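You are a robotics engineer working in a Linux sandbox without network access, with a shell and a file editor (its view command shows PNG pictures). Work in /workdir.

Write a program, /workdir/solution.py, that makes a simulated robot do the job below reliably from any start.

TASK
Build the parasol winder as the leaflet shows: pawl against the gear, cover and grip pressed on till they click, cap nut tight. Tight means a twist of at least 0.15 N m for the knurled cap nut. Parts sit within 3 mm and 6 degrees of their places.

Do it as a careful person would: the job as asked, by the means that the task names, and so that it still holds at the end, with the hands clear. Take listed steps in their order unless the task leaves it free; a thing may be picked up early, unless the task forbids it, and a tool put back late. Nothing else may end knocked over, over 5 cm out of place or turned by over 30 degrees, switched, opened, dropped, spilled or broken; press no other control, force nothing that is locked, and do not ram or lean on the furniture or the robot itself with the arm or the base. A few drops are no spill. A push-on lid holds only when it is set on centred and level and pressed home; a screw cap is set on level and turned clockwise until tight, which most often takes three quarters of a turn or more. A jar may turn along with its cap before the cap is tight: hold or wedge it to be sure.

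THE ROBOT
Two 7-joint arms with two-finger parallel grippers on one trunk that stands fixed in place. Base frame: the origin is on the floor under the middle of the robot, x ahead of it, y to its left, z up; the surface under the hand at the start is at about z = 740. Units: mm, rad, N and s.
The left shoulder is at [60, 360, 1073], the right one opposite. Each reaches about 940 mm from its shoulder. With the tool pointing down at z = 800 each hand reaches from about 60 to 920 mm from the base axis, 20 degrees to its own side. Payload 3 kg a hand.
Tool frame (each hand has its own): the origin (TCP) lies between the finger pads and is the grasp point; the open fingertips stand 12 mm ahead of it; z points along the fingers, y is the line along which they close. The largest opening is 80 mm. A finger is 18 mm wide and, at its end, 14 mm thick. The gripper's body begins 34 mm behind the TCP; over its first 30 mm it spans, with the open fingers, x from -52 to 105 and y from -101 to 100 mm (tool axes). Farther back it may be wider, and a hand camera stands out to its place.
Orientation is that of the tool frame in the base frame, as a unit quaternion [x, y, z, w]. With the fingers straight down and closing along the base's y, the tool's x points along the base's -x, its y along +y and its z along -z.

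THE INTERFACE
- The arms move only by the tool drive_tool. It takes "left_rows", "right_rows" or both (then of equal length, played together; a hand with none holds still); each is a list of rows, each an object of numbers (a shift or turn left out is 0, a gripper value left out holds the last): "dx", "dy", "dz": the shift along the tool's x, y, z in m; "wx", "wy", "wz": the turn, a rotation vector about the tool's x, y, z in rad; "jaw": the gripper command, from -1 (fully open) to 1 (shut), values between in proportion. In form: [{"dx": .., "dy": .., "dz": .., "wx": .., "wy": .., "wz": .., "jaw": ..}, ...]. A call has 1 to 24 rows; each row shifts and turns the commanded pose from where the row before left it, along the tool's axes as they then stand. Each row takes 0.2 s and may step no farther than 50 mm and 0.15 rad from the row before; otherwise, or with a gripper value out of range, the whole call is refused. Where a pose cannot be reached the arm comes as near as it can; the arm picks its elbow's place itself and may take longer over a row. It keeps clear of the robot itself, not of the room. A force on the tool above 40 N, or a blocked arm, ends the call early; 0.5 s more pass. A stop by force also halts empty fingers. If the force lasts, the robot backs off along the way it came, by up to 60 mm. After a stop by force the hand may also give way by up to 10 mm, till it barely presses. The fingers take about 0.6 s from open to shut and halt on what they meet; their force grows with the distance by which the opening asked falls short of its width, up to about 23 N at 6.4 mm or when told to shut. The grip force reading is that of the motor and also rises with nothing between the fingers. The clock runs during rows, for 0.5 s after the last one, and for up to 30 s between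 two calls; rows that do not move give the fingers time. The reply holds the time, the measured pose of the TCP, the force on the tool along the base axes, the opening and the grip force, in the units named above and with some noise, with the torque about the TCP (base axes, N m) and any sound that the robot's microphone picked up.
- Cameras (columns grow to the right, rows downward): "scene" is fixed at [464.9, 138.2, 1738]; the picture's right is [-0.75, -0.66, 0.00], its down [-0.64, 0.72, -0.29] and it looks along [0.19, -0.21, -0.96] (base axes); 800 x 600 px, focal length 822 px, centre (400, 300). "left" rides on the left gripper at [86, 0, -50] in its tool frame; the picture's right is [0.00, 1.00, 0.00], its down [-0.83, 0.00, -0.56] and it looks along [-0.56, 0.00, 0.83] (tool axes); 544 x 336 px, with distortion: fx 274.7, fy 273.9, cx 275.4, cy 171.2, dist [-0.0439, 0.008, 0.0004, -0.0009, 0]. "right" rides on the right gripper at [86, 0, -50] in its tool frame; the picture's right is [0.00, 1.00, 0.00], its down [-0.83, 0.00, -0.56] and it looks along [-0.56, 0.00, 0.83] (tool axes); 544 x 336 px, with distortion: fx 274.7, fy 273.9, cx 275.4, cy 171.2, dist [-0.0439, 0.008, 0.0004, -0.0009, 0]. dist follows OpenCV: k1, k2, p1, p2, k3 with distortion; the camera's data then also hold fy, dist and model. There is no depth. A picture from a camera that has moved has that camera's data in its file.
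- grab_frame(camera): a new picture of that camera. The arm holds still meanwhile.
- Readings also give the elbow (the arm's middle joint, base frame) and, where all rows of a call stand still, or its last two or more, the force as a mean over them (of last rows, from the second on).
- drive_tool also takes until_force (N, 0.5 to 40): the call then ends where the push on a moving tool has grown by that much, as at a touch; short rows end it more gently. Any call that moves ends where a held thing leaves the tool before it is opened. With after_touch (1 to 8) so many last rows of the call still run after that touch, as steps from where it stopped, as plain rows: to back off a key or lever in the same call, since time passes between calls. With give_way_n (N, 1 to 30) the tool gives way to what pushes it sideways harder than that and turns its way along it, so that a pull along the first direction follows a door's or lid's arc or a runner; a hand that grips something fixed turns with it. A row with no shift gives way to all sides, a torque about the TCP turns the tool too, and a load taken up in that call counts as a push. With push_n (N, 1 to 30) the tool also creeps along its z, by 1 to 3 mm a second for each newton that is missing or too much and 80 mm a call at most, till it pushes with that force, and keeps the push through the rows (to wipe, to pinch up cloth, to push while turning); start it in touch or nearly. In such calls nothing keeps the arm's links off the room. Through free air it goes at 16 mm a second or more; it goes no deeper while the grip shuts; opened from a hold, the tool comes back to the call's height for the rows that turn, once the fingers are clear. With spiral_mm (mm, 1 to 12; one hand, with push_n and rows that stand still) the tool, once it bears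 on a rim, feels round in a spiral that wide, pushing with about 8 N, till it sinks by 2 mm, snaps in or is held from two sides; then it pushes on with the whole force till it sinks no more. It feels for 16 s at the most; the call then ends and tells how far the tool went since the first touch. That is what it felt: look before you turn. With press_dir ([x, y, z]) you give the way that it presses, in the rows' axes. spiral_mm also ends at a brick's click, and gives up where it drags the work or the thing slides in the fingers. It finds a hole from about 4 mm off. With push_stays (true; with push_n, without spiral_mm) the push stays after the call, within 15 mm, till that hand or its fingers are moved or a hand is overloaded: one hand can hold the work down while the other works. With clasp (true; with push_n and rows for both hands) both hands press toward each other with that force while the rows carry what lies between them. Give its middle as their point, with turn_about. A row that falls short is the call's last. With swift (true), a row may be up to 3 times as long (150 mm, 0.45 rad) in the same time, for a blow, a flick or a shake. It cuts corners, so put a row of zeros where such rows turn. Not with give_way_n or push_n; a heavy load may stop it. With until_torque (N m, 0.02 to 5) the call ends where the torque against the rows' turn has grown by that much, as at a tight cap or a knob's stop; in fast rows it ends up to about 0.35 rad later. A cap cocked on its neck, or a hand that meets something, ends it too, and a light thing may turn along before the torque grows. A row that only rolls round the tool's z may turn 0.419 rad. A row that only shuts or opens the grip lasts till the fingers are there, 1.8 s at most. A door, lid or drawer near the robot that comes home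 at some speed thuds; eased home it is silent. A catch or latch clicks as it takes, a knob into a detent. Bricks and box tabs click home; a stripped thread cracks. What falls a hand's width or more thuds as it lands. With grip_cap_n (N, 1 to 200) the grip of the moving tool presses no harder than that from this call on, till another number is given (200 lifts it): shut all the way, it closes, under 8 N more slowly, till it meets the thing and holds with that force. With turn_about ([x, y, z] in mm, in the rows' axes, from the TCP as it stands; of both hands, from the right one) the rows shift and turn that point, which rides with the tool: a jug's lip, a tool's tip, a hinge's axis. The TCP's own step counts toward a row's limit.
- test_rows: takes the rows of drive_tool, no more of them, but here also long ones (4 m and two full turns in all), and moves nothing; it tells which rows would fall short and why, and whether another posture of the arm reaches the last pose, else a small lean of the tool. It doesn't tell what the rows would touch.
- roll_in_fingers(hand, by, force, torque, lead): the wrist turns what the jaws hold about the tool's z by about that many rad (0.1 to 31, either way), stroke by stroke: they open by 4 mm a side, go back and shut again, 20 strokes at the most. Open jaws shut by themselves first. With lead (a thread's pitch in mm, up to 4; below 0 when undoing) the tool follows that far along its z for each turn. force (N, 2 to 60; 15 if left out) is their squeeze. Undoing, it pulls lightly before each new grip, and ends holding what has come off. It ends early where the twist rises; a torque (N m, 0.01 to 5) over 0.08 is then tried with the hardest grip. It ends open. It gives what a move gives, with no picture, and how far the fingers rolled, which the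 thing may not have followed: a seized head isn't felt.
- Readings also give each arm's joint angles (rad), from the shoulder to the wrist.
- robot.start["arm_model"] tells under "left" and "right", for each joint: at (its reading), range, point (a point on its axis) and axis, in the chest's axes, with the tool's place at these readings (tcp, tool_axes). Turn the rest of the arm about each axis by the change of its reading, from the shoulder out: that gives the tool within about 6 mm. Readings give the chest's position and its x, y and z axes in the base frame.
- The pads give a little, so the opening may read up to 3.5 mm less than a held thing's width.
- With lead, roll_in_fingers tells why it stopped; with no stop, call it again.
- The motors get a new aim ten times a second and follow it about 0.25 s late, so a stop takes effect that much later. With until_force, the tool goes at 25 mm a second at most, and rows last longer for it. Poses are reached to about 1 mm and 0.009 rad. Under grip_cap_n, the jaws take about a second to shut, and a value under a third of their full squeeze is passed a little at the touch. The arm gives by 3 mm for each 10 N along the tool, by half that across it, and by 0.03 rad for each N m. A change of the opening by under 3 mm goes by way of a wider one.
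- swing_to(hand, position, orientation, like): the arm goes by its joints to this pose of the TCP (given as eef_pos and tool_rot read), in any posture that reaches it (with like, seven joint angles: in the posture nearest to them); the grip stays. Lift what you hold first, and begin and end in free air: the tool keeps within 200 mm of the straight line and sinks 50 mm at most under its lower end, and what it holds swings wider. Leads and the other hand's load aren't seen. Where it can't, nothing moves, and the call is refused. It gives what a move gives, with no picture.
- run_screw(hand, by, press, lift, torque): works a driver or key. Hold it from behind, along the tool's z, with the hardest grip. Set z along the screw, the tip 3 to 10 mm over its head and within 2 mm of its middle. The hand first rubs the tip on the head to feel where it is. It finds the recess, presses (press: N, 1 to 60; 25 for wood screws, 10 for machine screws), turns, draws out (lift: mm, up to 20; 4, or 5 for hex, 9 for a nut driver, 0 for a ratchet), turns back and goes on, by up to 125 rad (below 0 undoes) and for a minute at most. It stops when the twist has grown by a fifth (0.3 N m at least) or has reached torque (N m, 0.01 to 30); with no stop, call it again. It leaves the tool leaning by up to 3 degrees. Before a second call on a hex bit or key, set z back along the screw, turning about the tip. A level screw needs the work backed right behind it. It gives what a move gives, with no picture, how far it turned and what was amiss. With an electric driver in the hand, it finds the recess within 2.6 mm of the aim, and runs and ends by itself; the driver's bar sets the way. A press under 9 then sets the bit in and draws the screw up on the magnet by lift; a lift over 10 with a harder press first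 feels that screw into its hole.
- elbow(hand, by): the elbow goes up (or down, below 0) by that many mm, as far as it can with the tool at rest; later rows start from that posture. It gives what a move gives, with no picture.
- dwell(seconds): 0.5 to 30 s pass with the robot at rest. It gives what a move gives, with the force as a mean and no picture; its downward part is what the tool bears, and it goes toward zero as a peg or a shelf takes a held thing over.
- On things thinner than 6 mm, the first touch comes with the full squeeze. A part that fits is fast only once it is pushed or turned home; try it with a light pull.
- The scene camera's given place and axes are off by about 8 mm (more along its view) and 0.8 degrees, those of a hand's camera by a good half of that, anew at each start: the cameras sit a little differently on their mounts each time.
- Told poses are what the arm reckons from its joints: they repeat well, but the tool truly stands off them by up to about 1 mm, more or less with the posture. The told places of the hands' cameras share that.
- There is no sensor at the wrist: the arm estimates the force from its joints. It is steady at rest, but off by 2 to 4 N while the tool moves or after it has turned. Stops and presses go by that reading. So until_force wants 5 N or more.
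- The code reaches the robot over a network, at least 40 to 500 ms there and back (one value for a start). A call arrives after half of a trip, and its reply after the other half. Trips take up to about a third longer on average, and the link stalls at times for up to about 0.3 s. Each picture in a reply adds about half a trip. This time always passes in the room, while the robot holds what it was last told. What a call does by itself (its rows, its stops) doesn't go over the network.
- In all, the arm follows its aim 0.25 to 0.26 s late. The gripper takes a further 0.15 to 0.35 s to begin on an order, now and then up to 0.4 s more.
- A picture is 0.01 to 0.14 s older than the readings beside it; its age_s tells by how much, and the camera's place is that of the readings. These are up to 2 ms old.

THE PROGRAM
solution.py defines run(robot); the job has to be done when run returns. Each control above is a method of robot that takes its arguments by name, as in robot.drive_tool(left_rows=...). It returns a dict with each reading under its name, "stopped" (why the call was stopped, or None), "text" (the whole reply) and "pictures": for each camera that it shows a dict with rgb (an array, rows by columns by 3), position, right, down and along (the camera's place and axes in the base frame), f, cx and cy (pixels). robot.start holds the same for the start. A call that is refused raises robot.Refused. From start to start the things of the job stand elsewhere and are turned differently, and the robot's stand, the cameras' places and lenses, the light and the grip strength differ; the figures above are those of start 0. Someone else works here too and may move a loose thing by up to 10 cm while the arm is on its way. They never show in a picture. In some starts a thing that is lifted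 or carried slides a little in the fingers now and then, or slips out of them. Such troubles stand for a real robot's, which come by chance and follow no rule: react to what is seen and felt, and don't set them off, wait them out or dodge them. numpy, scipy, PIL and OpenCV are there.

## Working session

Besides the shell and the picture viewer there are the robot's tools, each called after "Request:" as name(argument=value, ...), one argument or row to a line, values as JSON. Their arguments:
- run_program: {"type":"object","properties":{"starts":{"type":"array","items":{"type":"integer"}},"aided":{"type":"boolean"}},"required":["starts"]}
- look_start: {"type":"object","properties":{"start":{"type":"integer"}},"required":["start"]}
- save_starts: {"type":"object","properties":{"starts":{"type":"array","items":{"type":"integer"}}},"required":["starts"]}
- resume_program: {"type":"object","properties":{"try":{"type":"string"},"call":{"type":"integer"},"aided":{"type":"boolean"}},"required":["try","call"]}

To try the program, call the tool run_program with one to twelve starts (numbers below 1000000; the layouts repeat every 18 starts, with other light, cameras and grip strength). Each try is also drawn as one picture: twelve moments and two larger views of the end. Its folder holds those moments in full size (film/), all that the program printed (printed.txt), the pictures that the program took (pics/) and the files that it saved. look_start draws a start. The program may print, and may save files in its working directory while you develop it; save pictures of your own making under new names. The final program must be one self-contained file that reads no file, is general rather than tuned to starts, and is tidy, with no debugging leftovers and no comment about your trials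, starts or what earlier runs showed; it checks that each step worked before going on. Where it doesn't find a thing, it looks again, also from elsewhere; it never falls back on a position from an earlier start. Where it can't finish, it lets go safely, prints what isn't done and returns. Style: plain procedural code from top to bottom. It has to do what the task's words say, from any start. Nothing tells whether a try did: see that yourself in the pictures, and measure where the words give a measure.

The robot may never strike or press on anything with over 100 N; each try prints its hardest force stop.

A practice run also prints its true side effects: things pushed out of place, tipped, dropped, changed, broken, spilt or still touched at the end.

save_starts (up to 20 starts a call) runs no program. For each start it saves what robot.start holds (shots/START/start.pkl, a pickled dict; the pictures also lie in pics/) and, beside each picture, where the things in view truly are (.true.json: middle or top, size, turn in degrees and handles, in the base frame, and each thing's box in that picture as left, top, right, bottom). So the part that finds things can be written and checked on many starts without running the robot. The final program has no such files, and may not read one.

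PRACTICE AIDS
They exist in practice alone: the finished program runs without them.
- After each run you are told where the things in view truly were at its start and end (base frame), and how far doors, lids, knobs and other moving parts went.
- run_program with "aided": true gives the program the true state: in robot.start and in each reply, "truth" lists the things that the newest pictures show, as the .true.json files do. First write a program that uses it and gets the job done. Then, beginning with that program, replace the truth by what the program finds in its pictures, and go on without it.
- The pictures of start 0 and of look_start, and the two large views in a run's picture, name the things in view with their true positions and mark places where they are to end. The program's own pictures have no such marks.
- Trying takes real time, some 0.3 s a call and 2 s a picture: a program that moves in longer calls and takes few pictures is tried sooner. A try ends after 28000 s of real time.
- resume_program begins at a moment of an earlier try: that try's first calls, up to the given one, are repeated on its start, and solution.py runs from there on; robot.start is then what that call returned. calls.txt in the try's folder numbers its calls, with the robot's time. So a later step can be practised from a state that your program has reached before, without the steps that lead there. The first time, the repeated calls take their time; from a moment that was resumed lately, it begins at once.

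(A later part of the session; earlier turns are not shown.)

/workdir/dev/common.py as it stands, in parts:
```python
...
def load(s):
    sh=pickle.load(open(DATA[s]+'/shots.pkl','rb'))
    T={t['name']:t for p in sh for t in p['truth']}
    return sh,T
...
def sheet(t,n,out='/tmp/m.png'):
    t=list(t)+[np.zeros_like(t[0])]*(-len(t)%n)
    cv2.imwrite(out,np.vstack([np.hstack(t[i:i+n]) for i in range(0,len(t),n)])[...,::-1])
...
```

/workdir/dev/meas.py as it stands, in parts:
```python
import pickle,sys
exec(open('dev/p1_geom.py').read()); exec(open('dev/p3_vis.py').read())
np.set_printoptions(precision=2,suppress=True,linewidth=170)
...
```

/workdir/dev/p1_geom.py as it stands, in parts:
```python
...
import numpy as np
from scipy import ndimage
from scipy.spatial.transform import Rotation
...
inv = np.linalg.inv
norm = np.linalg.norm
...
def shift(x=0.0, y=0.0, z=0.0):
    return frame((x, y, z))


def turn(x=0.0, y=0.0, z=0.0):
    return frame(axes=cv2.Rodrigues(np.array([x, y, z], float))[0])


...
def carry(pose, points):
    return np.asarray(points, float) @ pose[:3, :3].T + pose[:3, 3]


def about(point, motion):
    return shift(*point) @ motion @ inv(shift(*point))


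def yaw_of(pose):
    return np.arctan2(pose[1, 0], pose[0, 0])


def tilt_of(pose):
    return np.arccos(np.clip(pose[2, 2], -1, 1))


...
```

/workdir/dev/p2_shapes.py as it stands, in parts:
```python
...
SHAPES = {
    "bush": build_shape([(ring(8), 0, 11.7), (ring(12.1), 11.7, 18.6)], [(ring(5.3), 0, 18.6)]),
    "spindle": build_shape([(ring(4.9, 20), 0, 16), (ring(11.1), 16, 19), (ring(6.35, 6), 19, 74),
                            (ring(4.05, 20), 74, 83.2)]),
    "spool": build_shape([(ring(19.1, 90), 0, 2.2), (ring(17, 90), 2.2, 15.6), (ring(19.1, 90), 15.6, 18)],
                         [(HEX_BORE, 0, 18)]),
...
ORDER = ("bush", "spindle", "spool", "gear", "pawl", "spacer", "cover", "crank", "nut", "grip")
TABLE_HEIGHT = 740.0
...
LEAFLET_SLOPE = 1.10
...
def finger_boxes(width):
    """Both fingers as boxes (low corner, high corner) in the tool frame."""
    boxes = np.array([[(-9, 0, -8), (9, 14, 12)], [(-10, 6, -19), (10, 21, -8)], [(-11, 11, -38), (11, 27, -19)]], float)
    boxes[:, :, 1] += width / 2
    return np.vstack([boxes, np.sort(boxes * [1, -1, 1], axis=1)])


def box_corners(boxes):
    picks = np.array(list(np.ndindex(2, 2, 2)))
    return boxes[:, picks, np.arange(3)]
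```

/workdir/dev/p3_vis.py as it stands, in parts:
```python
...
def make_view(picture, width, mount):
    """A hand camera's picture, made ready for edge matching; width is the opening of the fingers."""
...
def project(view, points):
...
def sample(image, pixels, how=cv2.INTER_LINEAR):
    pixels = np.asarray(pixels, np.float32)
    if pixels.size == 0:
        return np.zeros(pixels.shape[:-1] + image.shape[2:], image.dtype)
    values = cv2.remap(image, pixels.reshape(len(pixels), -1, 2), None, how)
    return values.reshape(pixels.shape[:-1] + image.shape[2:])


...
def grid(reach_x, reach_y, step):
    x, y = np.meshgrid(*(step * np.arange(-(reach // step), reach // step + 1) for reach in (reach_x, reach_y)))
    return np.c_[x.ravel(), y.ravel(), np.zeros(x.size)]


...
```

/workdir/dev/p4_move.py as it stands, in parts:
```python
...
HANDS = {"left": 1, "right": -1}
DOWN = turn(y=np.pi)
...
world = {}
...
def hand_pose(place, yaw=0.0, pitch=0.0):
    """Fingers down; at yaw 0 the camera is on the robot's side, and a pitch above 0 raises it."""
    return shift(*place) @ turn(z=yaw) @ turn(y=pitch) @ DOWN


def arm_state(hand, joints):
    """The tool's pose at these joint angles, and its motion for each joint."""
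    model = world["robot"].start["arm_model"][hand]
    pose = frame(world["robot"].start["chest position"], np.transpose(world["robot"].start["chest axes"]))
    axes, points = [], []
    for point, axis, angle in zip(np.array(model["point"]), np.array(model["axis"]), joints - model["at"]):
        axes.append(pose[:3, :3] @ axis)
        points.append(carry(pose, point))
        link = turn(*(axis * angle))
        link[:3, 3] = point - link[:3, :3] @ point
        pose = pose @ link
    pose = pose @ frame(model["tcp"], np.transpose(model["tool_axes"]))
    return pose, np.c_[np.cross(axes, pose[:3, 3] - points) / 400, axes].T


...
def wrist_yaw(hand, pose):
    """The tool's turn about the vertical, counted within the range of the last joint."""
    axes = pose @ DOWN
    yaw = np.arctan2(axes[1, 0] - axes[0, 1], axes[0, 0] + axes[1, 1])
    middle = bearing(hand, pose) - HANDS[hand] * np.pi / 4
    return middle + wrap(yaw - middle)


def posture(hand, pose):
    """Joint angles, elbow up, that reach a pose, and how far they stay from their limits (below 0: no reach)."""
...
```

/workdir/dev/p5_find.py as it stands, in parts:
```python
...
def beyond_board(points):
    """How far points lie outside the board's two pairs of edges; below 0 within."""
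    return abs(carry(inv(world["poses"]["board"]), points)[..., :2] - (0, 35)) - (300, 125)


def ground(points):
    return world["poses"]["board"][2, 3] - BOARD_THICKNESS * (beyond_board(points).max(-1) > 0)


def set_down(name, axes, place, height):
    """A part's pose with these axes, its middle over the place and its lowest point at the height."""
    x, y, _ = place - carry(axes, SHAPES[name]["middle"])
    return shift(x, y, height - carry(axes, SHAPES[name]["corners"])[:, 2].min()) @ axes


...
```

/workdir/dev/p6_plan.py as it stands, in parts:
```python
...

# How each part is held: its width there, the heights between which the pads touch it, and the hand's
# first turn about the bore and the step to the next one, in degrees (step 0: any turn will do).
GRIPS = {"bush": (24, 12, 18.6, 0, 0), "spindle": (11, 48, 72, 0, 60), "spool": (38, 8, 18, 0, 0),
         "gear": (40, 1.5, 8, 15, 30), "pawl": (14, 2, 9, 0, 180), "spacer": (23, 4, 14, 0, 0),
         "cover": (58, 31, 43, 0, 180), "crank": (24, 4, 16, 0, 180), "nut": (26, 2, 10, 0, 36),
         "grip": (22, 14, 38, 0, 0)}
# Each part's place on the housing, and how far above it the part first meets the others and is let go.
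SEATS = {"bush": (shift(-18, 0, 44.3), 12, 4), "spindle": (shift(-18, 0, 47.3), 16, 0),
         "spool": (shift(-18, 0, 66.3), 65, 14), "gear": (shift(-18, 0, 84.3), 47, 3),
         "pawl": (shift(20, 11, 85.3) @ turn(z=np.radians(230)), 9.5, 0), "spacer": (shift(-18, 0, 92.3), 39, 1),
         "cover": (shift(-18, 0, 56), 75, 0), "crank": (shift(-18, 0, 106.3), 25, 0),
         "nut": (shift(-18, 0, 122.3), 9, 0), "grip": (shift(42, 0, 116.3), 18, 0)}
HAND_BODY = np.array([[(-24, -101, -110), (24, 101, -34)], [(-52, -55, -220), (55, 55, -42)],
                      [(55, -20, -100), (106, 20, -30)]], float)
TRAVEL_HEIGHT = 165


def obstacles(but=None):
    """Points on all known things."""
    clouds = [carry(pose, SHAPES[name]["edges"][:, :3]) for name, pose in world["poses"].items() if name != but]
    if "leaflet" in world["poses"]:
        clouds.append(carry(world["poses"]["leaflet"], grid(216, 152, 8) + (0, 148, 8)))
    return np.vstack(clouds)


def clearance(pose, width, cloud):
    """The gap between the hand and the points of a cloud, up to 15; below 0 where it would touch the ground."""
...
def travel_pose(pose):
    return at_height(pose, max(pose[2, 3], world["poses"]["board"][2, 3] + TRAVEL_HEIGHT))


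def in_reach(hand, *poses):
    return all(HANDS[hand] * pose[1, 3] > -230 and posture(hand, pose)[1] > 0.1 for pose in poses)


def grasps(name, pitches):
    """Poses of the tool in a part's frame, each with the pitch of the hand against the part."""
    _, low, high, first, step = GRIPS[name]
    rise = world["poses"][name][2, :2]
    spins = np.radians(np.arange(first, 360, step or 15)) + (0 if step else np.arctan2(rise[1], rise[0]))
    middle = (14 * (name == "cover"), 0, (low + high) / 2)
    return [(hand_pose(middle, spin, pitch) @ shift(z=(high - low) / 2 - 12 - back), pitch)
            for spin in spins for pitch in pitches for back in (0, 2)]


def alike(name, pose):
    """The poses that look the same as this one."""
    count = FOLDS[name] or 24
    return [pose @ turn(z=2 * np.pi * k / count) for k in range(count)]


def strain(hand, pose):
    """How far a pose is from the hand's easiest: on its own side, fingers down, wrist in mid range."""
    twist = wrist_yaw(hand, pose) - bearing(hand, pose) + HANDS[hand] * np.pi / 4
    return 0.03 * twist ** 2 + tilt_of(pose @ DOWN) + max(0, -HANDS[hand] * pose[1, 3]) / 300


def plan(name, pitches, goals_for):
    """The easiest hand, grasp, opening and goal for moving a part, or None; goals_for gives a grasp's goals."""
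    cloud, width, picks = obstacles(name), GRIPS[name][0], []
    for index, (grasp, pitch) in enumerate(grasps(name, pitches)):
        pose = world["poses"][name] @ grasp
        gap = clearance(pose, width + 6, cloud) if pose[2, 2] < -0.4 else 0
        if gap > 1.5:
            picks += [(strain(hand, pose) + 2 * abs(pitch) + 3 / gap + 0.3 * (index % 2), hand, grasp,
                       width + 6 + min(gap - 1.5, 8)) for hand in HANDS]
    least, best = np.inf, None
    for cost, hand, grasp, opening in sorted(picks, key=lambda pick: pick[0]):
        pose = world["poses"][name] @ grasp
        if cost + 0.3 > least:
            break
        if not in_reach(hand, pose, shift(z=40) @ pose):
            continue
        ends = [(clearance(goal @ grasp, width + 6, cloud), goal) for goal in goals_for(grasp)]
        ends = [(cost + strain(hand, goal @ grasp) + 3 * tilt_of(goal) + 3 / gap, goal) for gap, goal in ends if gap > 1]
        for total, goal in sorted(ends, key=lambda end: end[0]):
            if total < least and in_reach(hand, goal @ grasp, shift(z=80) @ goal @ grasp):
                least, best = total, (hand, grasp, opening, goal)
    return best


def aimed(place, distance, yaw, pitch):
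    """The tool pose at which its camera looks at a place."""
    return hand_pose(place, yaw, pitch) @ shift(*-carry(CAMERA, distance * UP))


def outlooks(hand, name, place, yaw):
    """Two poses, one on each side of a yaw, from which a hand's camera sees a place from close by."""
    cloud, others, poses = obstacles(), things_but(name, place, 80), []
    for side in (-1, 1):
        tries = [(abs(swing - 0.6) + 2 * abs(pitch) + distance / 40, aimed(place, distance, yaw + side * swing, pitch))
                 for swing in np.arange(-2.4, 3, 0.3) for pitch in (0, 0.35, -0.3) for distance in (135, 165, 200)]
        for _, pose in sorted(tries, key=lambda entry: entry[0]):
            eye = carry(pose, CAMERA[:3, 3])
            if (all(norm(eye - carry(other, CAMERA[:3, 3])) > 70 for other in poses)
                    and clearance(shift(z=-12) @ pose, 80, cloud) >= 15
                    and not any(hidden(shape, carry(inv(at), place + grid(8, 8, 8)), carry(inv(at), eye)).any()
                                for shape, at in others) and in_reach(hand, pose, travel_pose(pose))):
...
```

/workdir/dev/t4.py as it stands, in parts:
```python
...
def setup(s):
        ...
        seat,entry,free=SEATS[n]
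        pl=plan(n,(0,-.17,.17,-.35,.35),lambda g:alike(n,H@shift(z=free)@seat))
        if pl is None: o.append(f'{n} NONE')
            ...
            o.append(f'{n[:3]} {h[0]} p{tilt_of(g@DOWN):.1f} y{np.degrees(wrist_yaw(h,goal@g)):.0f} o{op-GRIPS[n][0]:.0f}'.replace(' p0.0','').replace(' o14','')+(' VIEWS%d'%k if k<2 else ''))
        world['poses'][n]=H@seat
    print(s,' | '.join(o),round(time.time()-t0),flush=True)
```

```bash
cd /workdir; export OMP_NUM_THREADS=1 OPENBLAS_NUM_THREADS=1; 
python3 - <<'E'
s=open('dev/p6_plan.py').read()
a=s.index('# How each part is held'); b=s.index("# Each part's place")
s=s[:a]+'''# How each part is held: its width there, the heights between which the pads touch it, and the hand's
# possible turns about the bore, in degrees.
ANY_TURN = range(0, 360, 15)
GRIPS = {"bush": (24, 12, 18.6, ANY_TURN), "spindle": (11, 48, 72, range(0, 360, 60)), "spool": (38, 8, 18, ANY_TURN),
         "gear": (40, 1.5, 8, range(15, 360, 30)), "pawl": (14, 2, 9, (0, 180)), "spacer": (23, 4, 14, ANY_TURN),
         "cover": (58, 31, 43, (0, 180)), "crank": (24, 4, 16, (-20, 0, 20, 160, 180, 200)),
         "nut": (26, 2, 10, range(0, 360, 18)), "grip": (22, 14, 38, ANY_TURN)}
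'''+s[b:]
s=s.replace('''    _, low, high, first, step = GRIPS[name]
''','''    _, low, high, turns = GRIPS[name]
''').replace('''np.radians(np.arange(first, 360, step or 15)) + (0 if step else np.arctan2(rise[1], rise[0]))''','''np.radians(turns) + (np.arctan2(rise[1], rise[0]) if turns is ANY_TURN else 0)''')
s=s.replace('TRAVEL_HEIGHT = 165','TRAVEL_HEIGHT = TABLE_HEIGHT + 205').replace('world["poses"]["board"][2, 3] + TRAVEL_HEIGHT','TRAVEL_HEIGHT')
s=s.replace('''def aimed(''','''def plan_fitting(name):
    seat, _, drop = SEATS[name]
    return plan(name, (0, -0.17, 0.17, -0.35, 0.35),
                lambda grasp: alike(name, world["poses"]["housing"] @ shift(z=drop) @ seat))


def plan_setting_down(name):
    """A move to a free spot, where the part is let go upright or so nearly that it drops flat."""
    radius = SHAPES[name]["span"] / 2
    spots = carry(world["poses"]["board"], grid(270, 170, 15) - (0, 50, 0))
    spots = spots[abs(beyond_board(spots).max(1)) > radius + 10]
    room = spatial.KDTree(obstacles(name, "board")[:, :2]).query(spots[:, :2])[0]
    spot = spots[(np.minimum(room, radius + 70) - norm(spots[:, :2] - (520, 0), axis=1) / 8).argmax()]
    return plan(name, np.radians(range(-70, 71, 10)), lambda grasp: [
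        set_down(name, upright @ turn(*(tilt * grasp[:3, 1])), spot, ground(spot) + 1)
        for upright in alike("bush", np.eye(4))[::2] for tilt in (0, -0.2, 0.2, -0.4, 0.4)
        if abs(tilt) < 0.1 + tilt_of(world["poses"][name]) / 3])


def aimed(''')
s=s.replace('def obstacles(but=None):','def obstacles(*but):').replace('if name != but]','if name not in but]')
open('dev/p6_plan.py','w').write(s)
s=open('dev/p1_geom.py').read().replace('from scipy import ndimage','from scipy import ndimage, spatial'); open('dev/p1_geom.py','w').write(s)
s=open('dev/t4.py').read()
a=s.index("        pl=plan("); b=s.index("        world['poses'][n]=H@seat")
s=s[:a]+'''        pl=plan_fitting(n)
        if pl is None:
            pl=plan_setting_down(n)
            if pl is None: o.append(f'{n} NONE {world["poses"][n][:3,3]} {np.degrees(yaw_of(world["poses"][n])):.0f}')
            else:
                h,g,op,goal=pl; Q=world['poses'][n]
                o.append(f'STAGE {n} {h[0]} p{tilt_of(g@DOWN):.1f} pick {tilt_of(Q@g@DOWN):.1f} o{op-GRIPS[n][0]:.0f} rest{tilt_of(goal):.1f} {goal[:2,3].round()}'); world['poses'][n]=set_down(n,turn(z=yaw_of(goal)),carry(goal,SHAPES[n]['middle']),ground(goal[:3,3])); pl=plan_fitting(n)
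                if pl is None: o.append('STILL NONE')
        if pl:
            h,g,op,goal=pl; Q=world['poses'][n]; k=len(outlooks(h,n,carry(Q,SHAPES[n]['middle']),wrist_yaw(h,Q@g)))
            if k<2 or tilt_of(g@DOWN)>.05 or op-GRIPS[n][0]<9 or n=='crank': o.append(f'{n[:3]} {h[0]} p{tilt_of(g@DOWN):.1f} y{np.degrees(wrist_yaw(h,goal@g)):.0f} o{op-GRIPS[n][0]:.0f}'.replace(' p0.0','').replace(' o14','')+(' VIEWS%d'%k if k<2 else ''))
'''+s[b:]
open('dev/t4.py','w').write(s)
E
python3 dev/t4.py 0 1 2 3 4 5 6 7 8 > /tmp/A.txt 2>&1 & python3 dev/t4.py 9 10 11 12 13 14 15 16 17 > /tmp/B.txt 2>&1; wait; cat /tmp/A.txt /tmp/B.txt
```

```text
0 bus r p0.4 y225 | cov l y-90 o8 | cra r p0.2 y110 o6 1
1 cra r y90 2
2 spi l p0.4 y-90 | spacer NONE [602.2  -46.35 750.94] 93 | cov l p0.2 y-90 | crank NONE [815.63 -13.7  750.61] -38 3
3 cra r p0.2 y70 o10 | nut r y72 o9 2
4 gea r y105 o9 | crank NONE [ 654.13 -244.97  740.07] 179 | nut r y90 o6 2
5 spacer NONE [ 836.5  -126.73  752.68] -91 | cra r y110 o9 2
6 cra r y90 | nut r y72 o8 2
7 cov l p0.2 y-90 | crank NONE [758.67  88.09 751.3 ] -71 2
8 gea r p0.2 y45 o7 | cra r y110 2
9 bus l y-86 o9 | cra r y70 o6 | nut r y72 o8 2
10 bus l p0.2 y-75 o7 | cra r y110 2
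11 cra l y70 2
12 cra l p0.4 y-110 o7 2
13 spacer NONE [777.44 173.   746.42] -1 | cra r y110 2
14 cra r y90 o9 2
15 STAGE cover l p0.0 pick 0.0 o14 rest0.0 [410.  -3.] | cov r p0.2 y-90 | cra r y90 o9 2
16 cra r y70 o10 2
17 cra r y70 o9 2
```

```bash
cd /workdir; export OMP_NUM_THREADS=1 OPENBLAS_NUM_THREADS=1; 
cat > /tmp/a.py <<'E'
__name__='x'; exec(open('dev/t4.py').read())
for s,n in ((2,'crank'),(7,'crank')):
    H=setup(s)
    for k in ORDER[:ORDER.index(n)]: world['poses'][k]=H@SEATS[k][0]
    cloud=obstacles(n); Q=world['poses'][n]; print(s,world['poses']['leaflet'][:3,3])
    for g,p in grasps(n,(0,-.25,.25))[::2]:
        if s==7 and p: continue
        G=H@SEATS[n][0]@g
        print(p,round(clearance(Q@g,30,cloud),1),round(clearance(G,30,cloud),1),[(h[0],round(np.degrees(wrist_yaw(h,Q@g))),float(round(posture(h,Q@g)[1],2)),round(np.degrees(wrist_yaw(h,G))),float(round(posture(h,G)[1],2)),float(round(posture(h,shift(z=80)@G)[1],2))) for h in HANDS])
print(world['robot'].start['arm_model']['left']['range'])
E
python3 /tmp/a.py
```

```text
2 [910.  -30.  741.3]
0 0.0 8.7 [('l', -58, -1.0, -110, 0.78, 0.74), ('r', -58, -1.0, 250, -1.0, -1.0)]
-0.25 0.0 8.7 [('l', -58, -1.0, -110, 0.83, 0.79), ('r', -58, -1.0, 250, -1.0, -1.0)]
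0.25 0.0 8.7 [('l', -58, -1.0, -110, 0.7, 0.66), ('r', -58, -1.0, 250, -1.0, -1.0)]
0 0.0 9.5 [('l', -38, -1.0, -90, 0.78, 0.74), ('r', -38, -1.0, -90, 0.01, 0.01)]
-0.25 0.0 9.5 [('l', -38, 0.13, -90, 0.93, 0.91), ('r', -38, -1.0, -90, -1.0, -1.0)]
0.25 0.0 9.5 [('l', -38, -1.0, -90, 0.54, 0.48), ('r', -38, -1.0, -90, 0.23, 0.2)]
0 0.0 8.7 [('l', -18, -1.0, -70, 0.78, 0.74), ('r', -18, -1.0, -70, 0.36, 0.36)]
-0.25 0.0 8.7 [('l', -18, 0.16, -70, 0.97, 1.0), ('r', -18, 0.17, -70, 0.19, 0.22)]
0.25 0.0 8.7 [('l', -18, -1.0, -70, 0.39, 0.28), ('r', -18, -1.0, -70, 0.57, 0.53)]
0 0.0 8.7 [('l', -238, -1.0, 70, 0.34, 0.34), ('r', 122, -1.0, 70, 0.86, 0.83)]
-0.25 0.0 8.7 [('l', -238, -1.0, 70, 0.17, 0.2), ('r', 122, -1.0, 70, 1.0, 1.06)]
0.25 0.0 8.7 [('l', -238, -1.0, 70, 0.53, 0.5), ('r', 122, -1.0, 70, 0.53, 0.47)]
0 0.0 9.5 [('l', -218, -1.0, 90, -1.0, -1.0), ('r', 142, -1.0, 90, 0.86, 0.83)]
-0.25 1.8 9.5 [('l', -218, -1.0, 90, -1.0, -1.0), ('r', 142, -1.0, 90, 0.97, 0.97)]
0.25 0.0 9.5 [('l', -218, 0.13, 90, 0.19, 0.16), ('r', 142, -1.0, 90, 0.67, 0.61)]
0 7.2 8.7 [('l', -198, -1.0, -250, -1.0, -1.0), ('r', 162, -1.0, 110, 0.86, 0.83)]
-0.25 0.0 8.7 [('l', -198, -1.0, -250, -1.0, -1.0), ('r', 162, -1.0, 110, 0.89, 0.86)]
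0.25 0.0 8.7 [('l', -198, 0.16, -250, -1.0, -1.0), ('r', 162, 0.17, 110, 0.8, 0.76)]
7 [853.06 -52.49 741.  ]
0 0.0 8.7 [('l', -91, 0.68, -110, 1.09, 1.14), ('r', -91, -1.0, 250, -1.0, -1.0)]
0 0.0 9.5 [('l', -71, 0.68, -90, 1.09, 1.14), ('r', -71, -1.0, -90, -1.0, -1.0)]
0 0.0 8.7 [('l', -51, 0.68, -70, 1.09, 1.14), ('r', -51, -1.0, -70, 0.27, 0.27)]
0 0.0 8.7 [('l', 89, 0.15, 70, 0.36, 0.36), ('r', 89, -1.0, 70, 0.97, 0.93)]
0 0.0 9.5 [('l', 109, -1.0, 90, 0.01, 0.01), ('r', 109, -1.0, 90, 0.97, 0.93)]
0 0.0 8.7 [('l', -231, -1.0, -250, -1.0, -1.0), ('r', 129, -1.0, 110, 0.97, 0.93)]
[[-2.86234, 2.86234], [-1.72788, 1.72788], [-2.86234, 2.86234], [0.10472, 3.03687], [-2.86234, 2.86234], [-0.57596, 3.12414], [-3.64774, 2.07694]]
```

```bash
cd /workdir; export OMP_NUM_THREADS=1 OPENBLAS_NUM_THREADS=1; 
cat > dev/why.py <<'E'
def why(pose,width,but):
    boxes = np.vstack([finger_boxes(width), HAND_BODY]); o=[]
    for k in world['poses']:
        if k==but: continue
        c=carry(world['poses'][k],SHAPES[k]['edges'][:,:3]) if k!='leaflet' else carry(world["poses"]["leaflet"], grid(216, 152, 8) + (0, 148, 8))
        p=carry(inv(pose),c)[:,None]; d=norm(np.maximum(np.maximum(boxes[:, 0] - p, p - boxes[:, 1]), 0), axis=2).min(0)
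        if d.min()<4: o.append(f'{k}:{np.flatnonzero(d<4)}{d.min():.1f}')
    corners = carry(pose, box_corners(boxes)); g=(corners[..., 2] - ground(corners)).min(1)
    if g.min()<.3: o.append(f'ground:{g.argmin()} {g.min():.1f}')
    return ' '.join(o)
E
cat > /tmp/a.py <<'E'
__name__='x'; exec(open('dev/t4.py').read()); exec(open('dev/why.py').read())
for s,n in ((2,'crank'),(7,'crank'),(0,'crank'),(12,'crank')):
    H=setup(s)
    for k in ORDER[:ORDER.index(n)]: world['poses'][k]=H@SEATS[k][0]
    cloud=obstacles(n); Q=world['poses'][n]; print(s,world['poses']['leaflet'][:3,3],np.degrees(yaw_of(world['poses']['leaflet'])),Q[:3,3])
    for g,p in grasps(n,(0,-.25,.25))[::2]:
        if s!=2 and p: continue
        print(p,round(np.degrees(wrist_yaw('right',Q@g))),why(Q@g,30,n))
E
python3 /tmp/a.py; ls runs/008_start16/film runs/005_start2 runs/005_start2/pics | head -60
```

```text
2 [910.  -30.  741.3] -90.0 [815.63 -13.7  750.61]
0 -58 housing:[6 7]0.0 pole:[6 7]0.0 pawl:[6]0.0 cover:[6 7]0.0
-0.25 -58 housing:[6 7]0.0 pole:[6 7 8]0.0 spindle:[6]0.4 spool:[6]0.0 gear:[6]0.0 pawl:[6]0.0 spacer:[6]0.0 cover:[6 7]0.0
0.25 -58 housing:[6]0.0 pole:[6]0.0 cover:[6]0.0
0 -38 housing:[6 7 8]0.0 pole:[6 7 8]0.0 cover:[6 7 8]0.0
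-0.25 -38 housing:[6 7 8]0.0 pole:[6 7 8]0.0 spindle:[7]2.2 spool:[7]0.0 gear:[7]0.0 pawl:[6]0.0 spacer:[7]0.0 cover:[6 7 8]0.0
0.25 -38 cover:[8]0.0
0 -18 housing:[8]0.0 pole:[8]0.0 bush:[8]0.0 spindle:[8]0.0 spool:[8]0.0 gear:[8]0.0 spacer:[8]0.0 cover:[8]0.0
-0.25 -18 housing:[7 8]0.0 pole:[7 8]0.0 bush:[8]0.0 spindle:[8]0.0 spool:[8]0.0 gear:[7 8]0.0 pawl:[7]1.3 spacer:[8]0.0 cover:[7 8]0.0
0.25 -18 spool:[8]0.0 gear:[8]0.0 cover:[8]0.0
0 122 housing:[6 7]0.0 pole:[6 7]0.0 pawl:[6]0.0 cover:[6 7]0.0
-0.25 122 housing:[6]0.0 pole:[6]0.0 cover:[6]0.0
0.25 122 housing:[6 7]0.0 pole:[6 7]0.0 spindle:[6]0.4 spool:[6]0.0 gear:[6]0.0 pawl:[6]0.0 spacer:[6]0.0 cover:[6 7]0.0
0 142 housing:[6 7]0.0 pole:[6 7]0.0 cover:[6 7]0.0
-0.25 142 leaflet:[8]1.8
0.25 142 housing:[6 7]0.0 pole:[6 7]0.0 spindle:[7]2.2 spool:[7]0.0 gear:[7]0.0 pawl:[6]0.0 spacer:[7]0.0 cover:[6 7]0.0
0 162 
-0.25 162 leaflet:[8]0.0
0.25 162 housing:[7]0.0 pole:[7]0.0 pawl:[7]2.1 cover:[7]0.0
7 [853.06 -52.49 741.  ] -88.0 [758.67  88.09 751.3 ]
0 -91 housing:[6]0.0 pole:[6]0.0 cover:[6]0.0
0 -71 housing:[6]0.0 pole:[6]0.0 bush:[6]0.0 spindle:[6]0.0 spool:[6]0.0 gear:[6]0.0 spacer:[6]0.0 cover:[6]0.0
0 -51 housing:[6]0.0 pole:[6]0.0 bush:[6]0.0 spindle:[6]0.0 spool:[6]0.0 gear:[6]0.0 spacer:[6]0.0 cover:[6]0.0
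0 89 housing:[6]0.0 pole:[6]0.0 cover:[6]0.0
0 109 housing:[6]0.0 pole:[6]0.0 bush:[6]0.0 spindle:[6]0.0 spool:[6]0.0 gear:[6]0.0 spacer:[6]0.0 cover:[6]0.0
0 129 housing:[6]0.0 pole:[6]0.0 bush:[6]0.0 spindle:[6]0.0 spool:[6]0.0 gear:[6]0.0 spacer:[6]0.0 cover:[6]0.0
0 [860.  -30.  741.3] -90.0 [ 821.71 -158.48  751.71]
0 111 leaflet:[6 7 8]0.0
0 131 leaflet:[6 7 8]0.0
0 151 leaflet:[6 7 8]0.0
0 -69 leaflet:[6 7]0.0
0 -49 leaflet:[6 7]0.0
0 -29 leaflet:[6 7]0.0
12 [810.  -30.  741.3] -90.0 [745.93  47.8  751.3 ]
0 236 board:[0]4.0 leaflet:[6]0.0
0 -104 board:[0]4.0 leaflet:[6]0.0
0 -84 leaflet:[6]0.0
0 56 leaflet:[6]0.0
0 76 leaflet:[6]0.0
0 96 board:[3]4.0 leaflet:[6]0.0
runs/005_start2:
calls.txt
film
film.png
pics
printed.txt
shots.pkl
solution.py

runs/005_start2/pics:
000_left.json
000_left.png
000_right.json
000_right.png
000_scene.json
000_scene.png
039_right.json
039_right.png
041_right.json
041_right.png
044_right.json
044_right.png
046_right.json
046_right.png
048_right.json
048_right.png
050_right.json
050_right.png
127_left.json
127_left.png
130_left.json
130_left.png

runs/008_start16/film:
00_0s.png
01_31s.png
02_64s.png
03_89s.png
04_116s.png
05_144s.png
06_191s.png
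07_243s.png
08_304s.png
09_376s.png
10_492s.png
11_669s.png
```

```bash
cd /workdir; export OMP_NUM_THREADS=1 OPENBLAS_NUM_THREADS=1; 
python3 - <<'E'
s=open('dev/p6_plan.py').read()
a=s.index('# How each part is held'); b=s.index("# Each part's place")
s=s[:a]+'''# The ways to hold each part: its width there, the place along its x, the heights between which
# the pads touch it, and the hand's possible turns in degrees.
ANY_TURN = range(0, 360, 15)
HOLDS = {"bush": [(24, 0, 12, 18.6, ANY_TURN)],
         "spindle": [(11, 0, 48, 72, range(0, 360, 60))],
         "spool": [(38, 0, 8, 18, ANY_TURN), (38, 0, 12, 18, ANY_TURN)],
         "gear": [(40, 0, 1.5, 8, range(15, 360, 30)), (40, 0, 3.5, 8, range(15, 360, 30))],
         "pawl": [(14, -1, 2, 9, (0, 180)), (14, -1, 4, 9, (0, 180))],
         "spacer": [(23, 0, 4, 14, ANY_TURN), (23, 0, 8, 14, ANY_TURN)],
         "cover": [(58, 14, 31, 43, (0, 180))],
         "crank": [(24, 0, 4, 16, (-20, 0, 20, 160, 180, 200)), (24, 0, 11.2, 16, ANY_TURN),
                   (8, 60.3, 14, 27, ANY_TURN)],
         "nut": [(26, 0, 2, 10, range(0, 360, 18)), (26, 0, 5, 10, range(0, 360, 18))],
         "grip": [(22, 0, 14, 38, ANY_TURN), (22, 0, 26, 38, ANY_TURN)]}
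'''+s[b:]
a=s.index('def grasps('); b=s.index("def alike(")
s=s[:a]+'''def grasps(name, pitches):
    """Poses of the tool in a part's frame, each with the part's width there and a cost."""
    rise = world["poses"][name][2, :2]
    for width, x, low, high, turns in HOLDS[name]:
        for spin in np.radians(turns) + (np.arctan2(rise[1], rise[0]) if turns is ANY_TURN else 0):
            for pitch in pitches:
                grasp = hand_pose((x, 0, (low + high) / 2), spin, pitch) @ shift(z=(high - low) / 2 - 12)
                yield grasp, width, 2 * abs(pitch) + 4 / (high - low)


'''+s[b:]
a=s.index('def plan('); b=s.index("def aimed(")
s=s[:a]+'''def plan(name, pitches, goals_for):
    """The easiest way to move a part, or None; goals_for gives the poses to which a grasp may bring it."""
    cloud, picks = obstacles(name), []
    for grasp, width, cost in grasps(name, pitches):
        pose = world["poses"][name] @ grasp
        gap = clearance(pose, width + 6, cloud) if pose[2, 2] < -0.4 else 0
        if gap > 1.5:
            picks += [(cost + strain(hand, pose) + 5 / gap, hand, grasp, width, gap) for hand in HANDS]
    least, best = np.inf, None
    for cost, hand, grasp, width, room in sorted(picks, key=lambda pick: pick[0]):
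        pose = world["poses"][name] @ grasp
        if cost + 0.5 > least:
            break
        if not in_reach(hand, pose, travel_pose(pose)):
            continue
        ends = [(clearance(goal @ grasp, width + 6, cloud), goal) for goal in goals_for(grasp)]
        ends = [(cost + strain(hand, goal @ grasp) + 5 * tilt_of(goal) + 5 / gap, goal) for gap, goal in ends if gap > 1]
        for total, goal in sorted(ends, key=lambda end: end[0]):
            if total < least and in_reach(hand, goal @ grasp, travel_pose(goal @ grasp)):
                least, best = total, {"hand": hand, "grasp": grasp, "goal": goal, "width": width,
                                      "opening": width + 6 + min(room - 1.5, 8)}
    return best


def plan_fitting(name):
    """A move to the part's place, with the hand close enough to the bore to push the part home."""
    seat, _, drop = SEATS[name]
    goals = alike(name, world["poses"]["housing"] @ shift(z=drop) @ seat)
    return plan(name, (0, -0.17, 0.17, -0.35, 0.35), lambda grasp: goals if grasp[0, 3] < 25 else [])


def plan_setting_down(name):
    """A move to a free spot, where the part is let go upright or so nearly that it drops flat."""
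    radius, size = SHAPES[name]["span"] / 2, np.ptp(SHAPES[name]["corners"], axis=0)
    spots = carry(world["poses"]["board"], grid(270, 170, 15) - (0, 50, 0))
    spots = spots[abs(beyond_board(spots).max(1)) > radius + 20]
    room = spatial.KDTree(obstacles(name, "board")[:, :2]).query(spots[:, :2])[0]
    spot = spots[(np.minimum(room, radius + 90) - norm(spots[:, :2] - (520, 0), axis=1) / 8).argmax()]
    most = min(0.5 * np.arctan2(size[1], size[2]), tilt_of(world["poses"][name]) / 3)
    return plan(name, np.radians(range(-70, 71, 10)), lambda grasp: [
        set_down(name, turn(z=yaw) @ turn(*(tilt * grasp[:3, 1])), spot, ground(spot) + 1)
        for yaw in np.radians(ANY_TURN[::2]) for tilt in np.unique(np.round(np.linspace(-most, most, 5), 1))])


'''+s[b:]
open('dev/p6_plan.py','w').write(s)
s=open('dev/t4.py').read()
s=s.replace("h,g,op,goal=pl;","h,g,goal=pl['hand'],pl['grasp'],pl['goal']; op=pl['opening']-pl['width'];").replace('op-GRIPS[n][0]','op').replace("{n[:3]} {h[0]}","{n[:3]} z{g[2,3]-12:.0f} {h[0]}").replace("STAGE {n}","STAGE {n} z{g[2,3]-12:.0f}")
open('dev/t4.py','w').write(s)
E
python3 dev/t4.py 0 1 2 3 4 5 6 7 8 > /tmp/A.txt 2>&1 & python3 dev/t4.py 9 10 11 12 13 14 15 16 17 > /tmp/B.txt 2>&1; wait; cat /tmp/A.txt /tmp/B.txt
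```

```text
0 bus z11 r p0.4 y225 | STAGE cover z31 l p0.3 pick 0.4 o12 rest0.0 [445.  18.] | cov z31 r p0.2 y90 | cra z11 r y137 2
1 cov z31 l p0.2 y-90 | cra z4 r y90 2
2 spi z48 l p0.4 y-90 | spacer NONE [602.2  -46.35 750.94] 93 | STAGE cover z31 l p0.2 pick 0.2 o14 rest0.0 [495.  18.] | cov z31 r p0.2 y90 | STAGE crank z11 r p0.2 pick 0.2 o12 rest0.0 [539.  -0.] | cra z4 r y90 5
3 cra z11 r y160 | nut z2 r y72 o9 3
4 gea z4 r y105 o9 | cov z31 l p0.2 y-90 | cra z11 r y180 o10 | nut z4 r p0.4 y72 o9 2
5 spacer NONE [ 836.5  -126.73  752.68] -91 | cov z31 l p0.2 y-90 o13 | cra z4 r p0.2 y110 2
6 cov z31 l p0.2 y-90 | cra z4 r y110 | nut z2 r y72 o8 2
7 cov z31 l p0.2 y-90 | cra z11 l y-165 3
8 gea z3 r p0.2 y45 o7 | cov z31 r p0.2 y90 | cra z4 r y90 2
9 bus z12 l y-86 o9 | cov z31 l y-90 o8 | cra z11 r y31 | nut z5 r y72 o9 2
10 bus z11 l p0.4 y-45 o13 | cov z31 l p0.2 y-90 | cra z4 r y90 2
11 cov z31 l p0.2 y-90 | cra z4 l y70 2
12 cov z31 l p0.2 y-90 | cra z11 l y-15 3
13 spacer NONE [777.44 173.   746.42] -1 | cov z31 l p0.2 y-90 | cra z11 r y144 4
14 cov z31 l p0.2 y-90 | cra z11 r y165 3
15 STAGE cover z31 l p0.0 pick 0.0 o14 rest0.0 [395.  12.] | cov z31 r p0.2 y-90 | cra z11 r y150 3
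16 cov z31 l p0.2 y-90 | cra z11 r y51 3
17 cov z31 l p0.2 y-90 | cra z11 r y64 2
```

```bash
cd /workdir; export OMP_NUM_THREADS=1 OPENBLAS_NUM_THREADS=1; 
sed -i 's/"cover": \[(58, 14, 31, 43/"cover": [(58, 14, 34, 43/' dev/p6_plan.py
cat > /tmp/a.py <<'E'
__name__='x'; exec(open('dev/t4.py').read()); exec(open('dev/why.py').read())
for s,n in ((2,'spacer'),(5,'spacer'),(13,'spacer')):
    H=setup(s)
    for k in ORDER[:ORDER.index(n)]: world['poses'][k]=H@SEATS[k][0]
    for flip in (0,1)[:1+(s!=13)]:
        Q=world['poses'][n]=world['poses'][n]@about(SHAPES[n]['middle'],turn(x=np.pi*flip)); print(s,world['poses']['leaflet'][:3,3],Q[:3,3],Q[:3,2],plan_setting_down(n) is not None)
        for g,w,c in grasps(n,np.radians(range(-70,71,10))):
            if abs((Q@g)[2,1])<.1 and (Q@g)[2,2]<-.6 and c%1>=0 and (Q@g)[2,0]>-.5: print('  ',round(np.degrees(np.arcsin((Q@g)[2,0]))),round(np.degrees(wrist_yaw('right',Q@g))),why(Q@g,w+6,n),end=';')
        print()
E
python3 /tmp/a.py
```

```text
2 [910.  -30.  741.3] [602.2  -46.35 750.94] [ 1.    0.06 -0.03] False
   -22 183 housing:[7 8]0.0 pole:[7 8]0.0 board:[0 3]0.0 bush:[7 8]0.0 spindle:[7 8]0.0 spool:[7 8]0.0 gear:[7]0.0 pawl:[7]0.0 ground:8 -5.9;   22 3 housing:[7]0.0 pole:[7]0.0 board:[0 3]0.0 spindle:[7]0.0 spool:[7]0.0 gear:[7]0.0 pawl:[7]0.0;   32 3 housing:[6 7]0.0 pole:[6 7]0.0 board:[0 3]0.0 bush:[7]0.0 spindle:[7]0.0 spool:[6 7]0.0 gear:[6 7]0.0 pawl:[7]0.0;   42 3 housing:[6 7]0.0 pole:[6 7]0.0 board:[0 3]0.0 bush:[6 7]0.0 spindle:[6 7]0.0 spool:[6 7]0.0 gear:[6 7]0.0 pawl:[7]0.0 ground:0 0.2;   52 3 housing:[6 7]0.0 pole:[6 7]0.0 board:[0 3]0.0 bush:[6 7]0.0 spindle:[6 7]0.0 spool:[6 7]0.0 gear:[6 7]0.0 pawl:[7]0.0 ground:7 -11.4;   -22 183 housing:[7 8]0.0 pole:[7 8]0.0 board:[0 3]0.0 bush:[7 8]0.0 spindle:[7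 8]0.0 spool:[7 8]0.0 gear:[7]0.0 pawl:[7]0.0 ground:0 -6.9;   22 3 housing:[7]0.0 pole:[7]0.0 board:[0 3]0.0 spindle:[7]0.0 spool:[7]0.0 gear:[7]0.0 pawl:[7]0.0 ground:3 -6.9;   32 3 housing:[6 7]0.0 pole:[6 7]0.0 board:[0 3]0.0 bush:[7]0.0 spindle:[7]0.0 spool:[6 7]0.0 gear:[6 7]0.0 pawl:[7]0.0 ground:3 -8.0;   42 3 housing:[6 7]0.0 pole:[6 7]0.0 board:[0 3]0.0 bush:[6 7]0.0 spindle:[6 7]0.0 spool:[6 7]0.0 gear:[6 7]0.0 pawl:[7]0.0;   52 3 housing:[5 6 7]0.0 pole:[6 7]0.0 board:[0 3]0.0 bush:[6 7]0.0 spindle:[6 7]0.0 spool:[6 7]0.0 gear:[6 7]0.0 pawl:[7]0.0 ground:7 -10.2;
2 [910.  -30.  741.3] [615.77 -45.55 750.48] [-1.   -0.06  0.03] True
   -28 3 board:[0 3]1.5 ground:8 -7.2;   -18 3 board:[3]2.3;   18 183 pole:[8]3.4 board:[0]2.3 spool:[8]0.0 gear:[8]3.0;   28 183 board:[0 3]1.5;   38 183 board:[0]1.9;   48 183 board:[0]3.3 ground:0 0.0;   -28 3 ground:8 -5.3;   -18 3 ;   18 183 spool:[8]1.4;   28 183 ;   38 183 ;   48 183 ;
5 [860.  -30.  741.3] [ 836.5  -126.73  752.68] [-1.    0.02 -0.04] False
   -22 -1 housing:[8]0.0 board:[0 3]0.0 crank:[7]3.8 ground:8 -4.5;   22 179 board:[0 3]0.0 leaflet:[8]0.0 crank:[7]3.8;   32 179 board:[0 3]0.0 crank:[7]1.8;   42 179 board:[0 3]0.0 crank:[6 7]0.0;   52 179 housing:[7]0.0 pole:[7]0.0 board:[0 3]0.0 crank:[6 7]0.0 ground:7 -9.9;   -22 -1 housing:[8]0.0 board:[0 3]0.0 ground:0 -5.2;   22 179 board:[0 3]0.0 leaflet:[8]0.0 ground:0 -5.2;   32 179 board:[0 3]0.0 crank:[6 7]1.9 ground:0 -6.3;   42 179 board:[0 3]0.0 crank:[6 7]0.0;   52 179 housing:[7]0.0 pole:[7]0.0 board:[0 3]0.0 crank:[6 7]0.0 ground:7 -8.7;
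5 [860.  -30.  741.3] [ 822.91 -126.5   752.18] [ 1.   -0.02  0.04] False
   -28 179 board:[0 3]1.5 leaflet:[6 7]0.0 ground:8 -5.1;   -18 179 board:[0 3]1.5 leaflet:[6 7]0.0;   18 -1 board:[0 3]1.5 leaflet:[6 7]0.0;   28 -1 board:[0 3]1.5 leaflet:[6 7]0.0;   38 -1 board:[0 3]3.0 leaflet:[2 5 6 7]0.0;   48 -1 leaflet:[1 2 5 6 7]0.0;   -28 179 leaflet:[6 7]0.0 ground:8 -3.3;   -18 179 leaflet:[6 7]0.0;   18 -1 leaflet:[6 7]0.0;   28 -1 leaflet:[6 7]0.0;   38 -1 leaflet:[2 5 6 7]0.0;   48 -1 leaflet:[1 2 4 5 6 7]0.0;
13 [810.   20.  741.3] [777.44 173.   746.42] [0.55 0.01 0.83] False
   -24 181 board:[0 3]2.4 leaflet:[6 7]0.0;   -14 181 board:[0 3]2.0 leaflet:[7]0.0;   -4 181 board:[0 3]2.8 leaflet:[7 8]0.0;   6 181 board:[0 3]3.2 leaflet:[7 8]0.0 cover:[6 7]2.7;   16 181 board:[0 3]3.2 leaflet:[8]0.0 cover:[6 7]0.0;   26 181 board:[0 3]2.9 leaflet:[8]0.0 cover:[6 7]0.0;   36 181 board:[0 3]2.2 cover:[6 7]0.0;   -26 1 board:[0 3]2.9 cover:[6 7 8]0.0 ground:8 -11.4;   -16 1 board:[0 3]3.2 cover:[6 7 8]0.0;   -6 1 board:[0 3]3.2 cover:[6 7 8]0.0;   4 1 board:[0 3]2.8 leaflet:[7]0.0 cover:[8]0.2;   14 1 board:[0 3]2.0 leaflet:[7]0.0;   24 1 board:[0 3]2.4 leaflet:[6 7]0.0;   34 1 board:[0]3.8 leaflet:[6 7]0.0;   44 1 leaflet:[2 5 6 7]0.0;   -24 181 leaflet:[6 7]0.0;   -14 181 leaflet:[7]0.0;   -4 181 leaflet:[7 8]0.0;   6 181 leaflet:[7 8]0.0;   16 181 leaflet:[8]0.0 cover:[6 7]0.0;   26 181 leaflet:[8]0.0 cover:[5 6 7]0.0;   36 181 cover:[6 7]0.0;   -26 1 cover:[2 6 7 8]0.0 ground:8 -8.0;   -16 1 cover:[6 7 8]0.0;   -6 1 cover:[8]0.0;   4 1 leaflet:[7]0.0 cover:[8]3.8;   14 1 leaflet:[7]0.0;   24 1 leaflet:[6 7]0.0;   34 1 leaflet:[6 7]0.0;   44 1 leaflet:[2 5 6 7]0.0;
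```

```bash
cd /workdir; export OMP_NUM_THREADS=1 OPENBLAS_NUM_THREADS=1; 
cat > /tmp/a.py <<'E'
exec(open('dev/common.py').read())
C=pickle.load(open('dev/calib.pkl','rb')); t=[]
for s in (13,1):
    sh,T=load(s); M,H,L=C[s]; l=T['winder leaflet']; print(l)
    L=shift(*l['centre'])@turn(z=np.radians(l['yaw']))@shift(0,-100,-132)@turn(x=LEAFLET_SLOPE)
    sv=[make_view(p,p['w'],M[p['hand']]) for p in sh if p['tag']=='survey']
    for i in (4,12):
        x,y=np.meshgrid(np.arange(-225,225,.5),np.arange(200,-30,-.5))
        a=sample(sv[i]['rgb'],project(sv[i],carry(L,np.dstack([x,y,0*x])))).astype('u1')
        for p in SHAPES['leaflet']['edges']: cv2.circle(a,(int((p[0]+225)*2),int((200-p[1])*2)),1,(0,255,0),-1)
        t.append(a)
sheet(t,2)
E
python3 /tmp/a.py
```

```text
{'name': 'winder leaflet', 'centre': [930.0, -20.0, 873.0], 'size': [420.0, 193.0, 265.0], 'yaw': -90.0, 'tilt': 0, 'foot_top_z': [740.0, 1005.0]}
{'name': 'winder leaflet', 'centre': [926.0, -25.0, 873.0], 'size': [420.0, 193.0, 265.0], 'yaw': -92.0, 'tilt': 0, 'foot_top_z': [740.0, 1005.0]}
```

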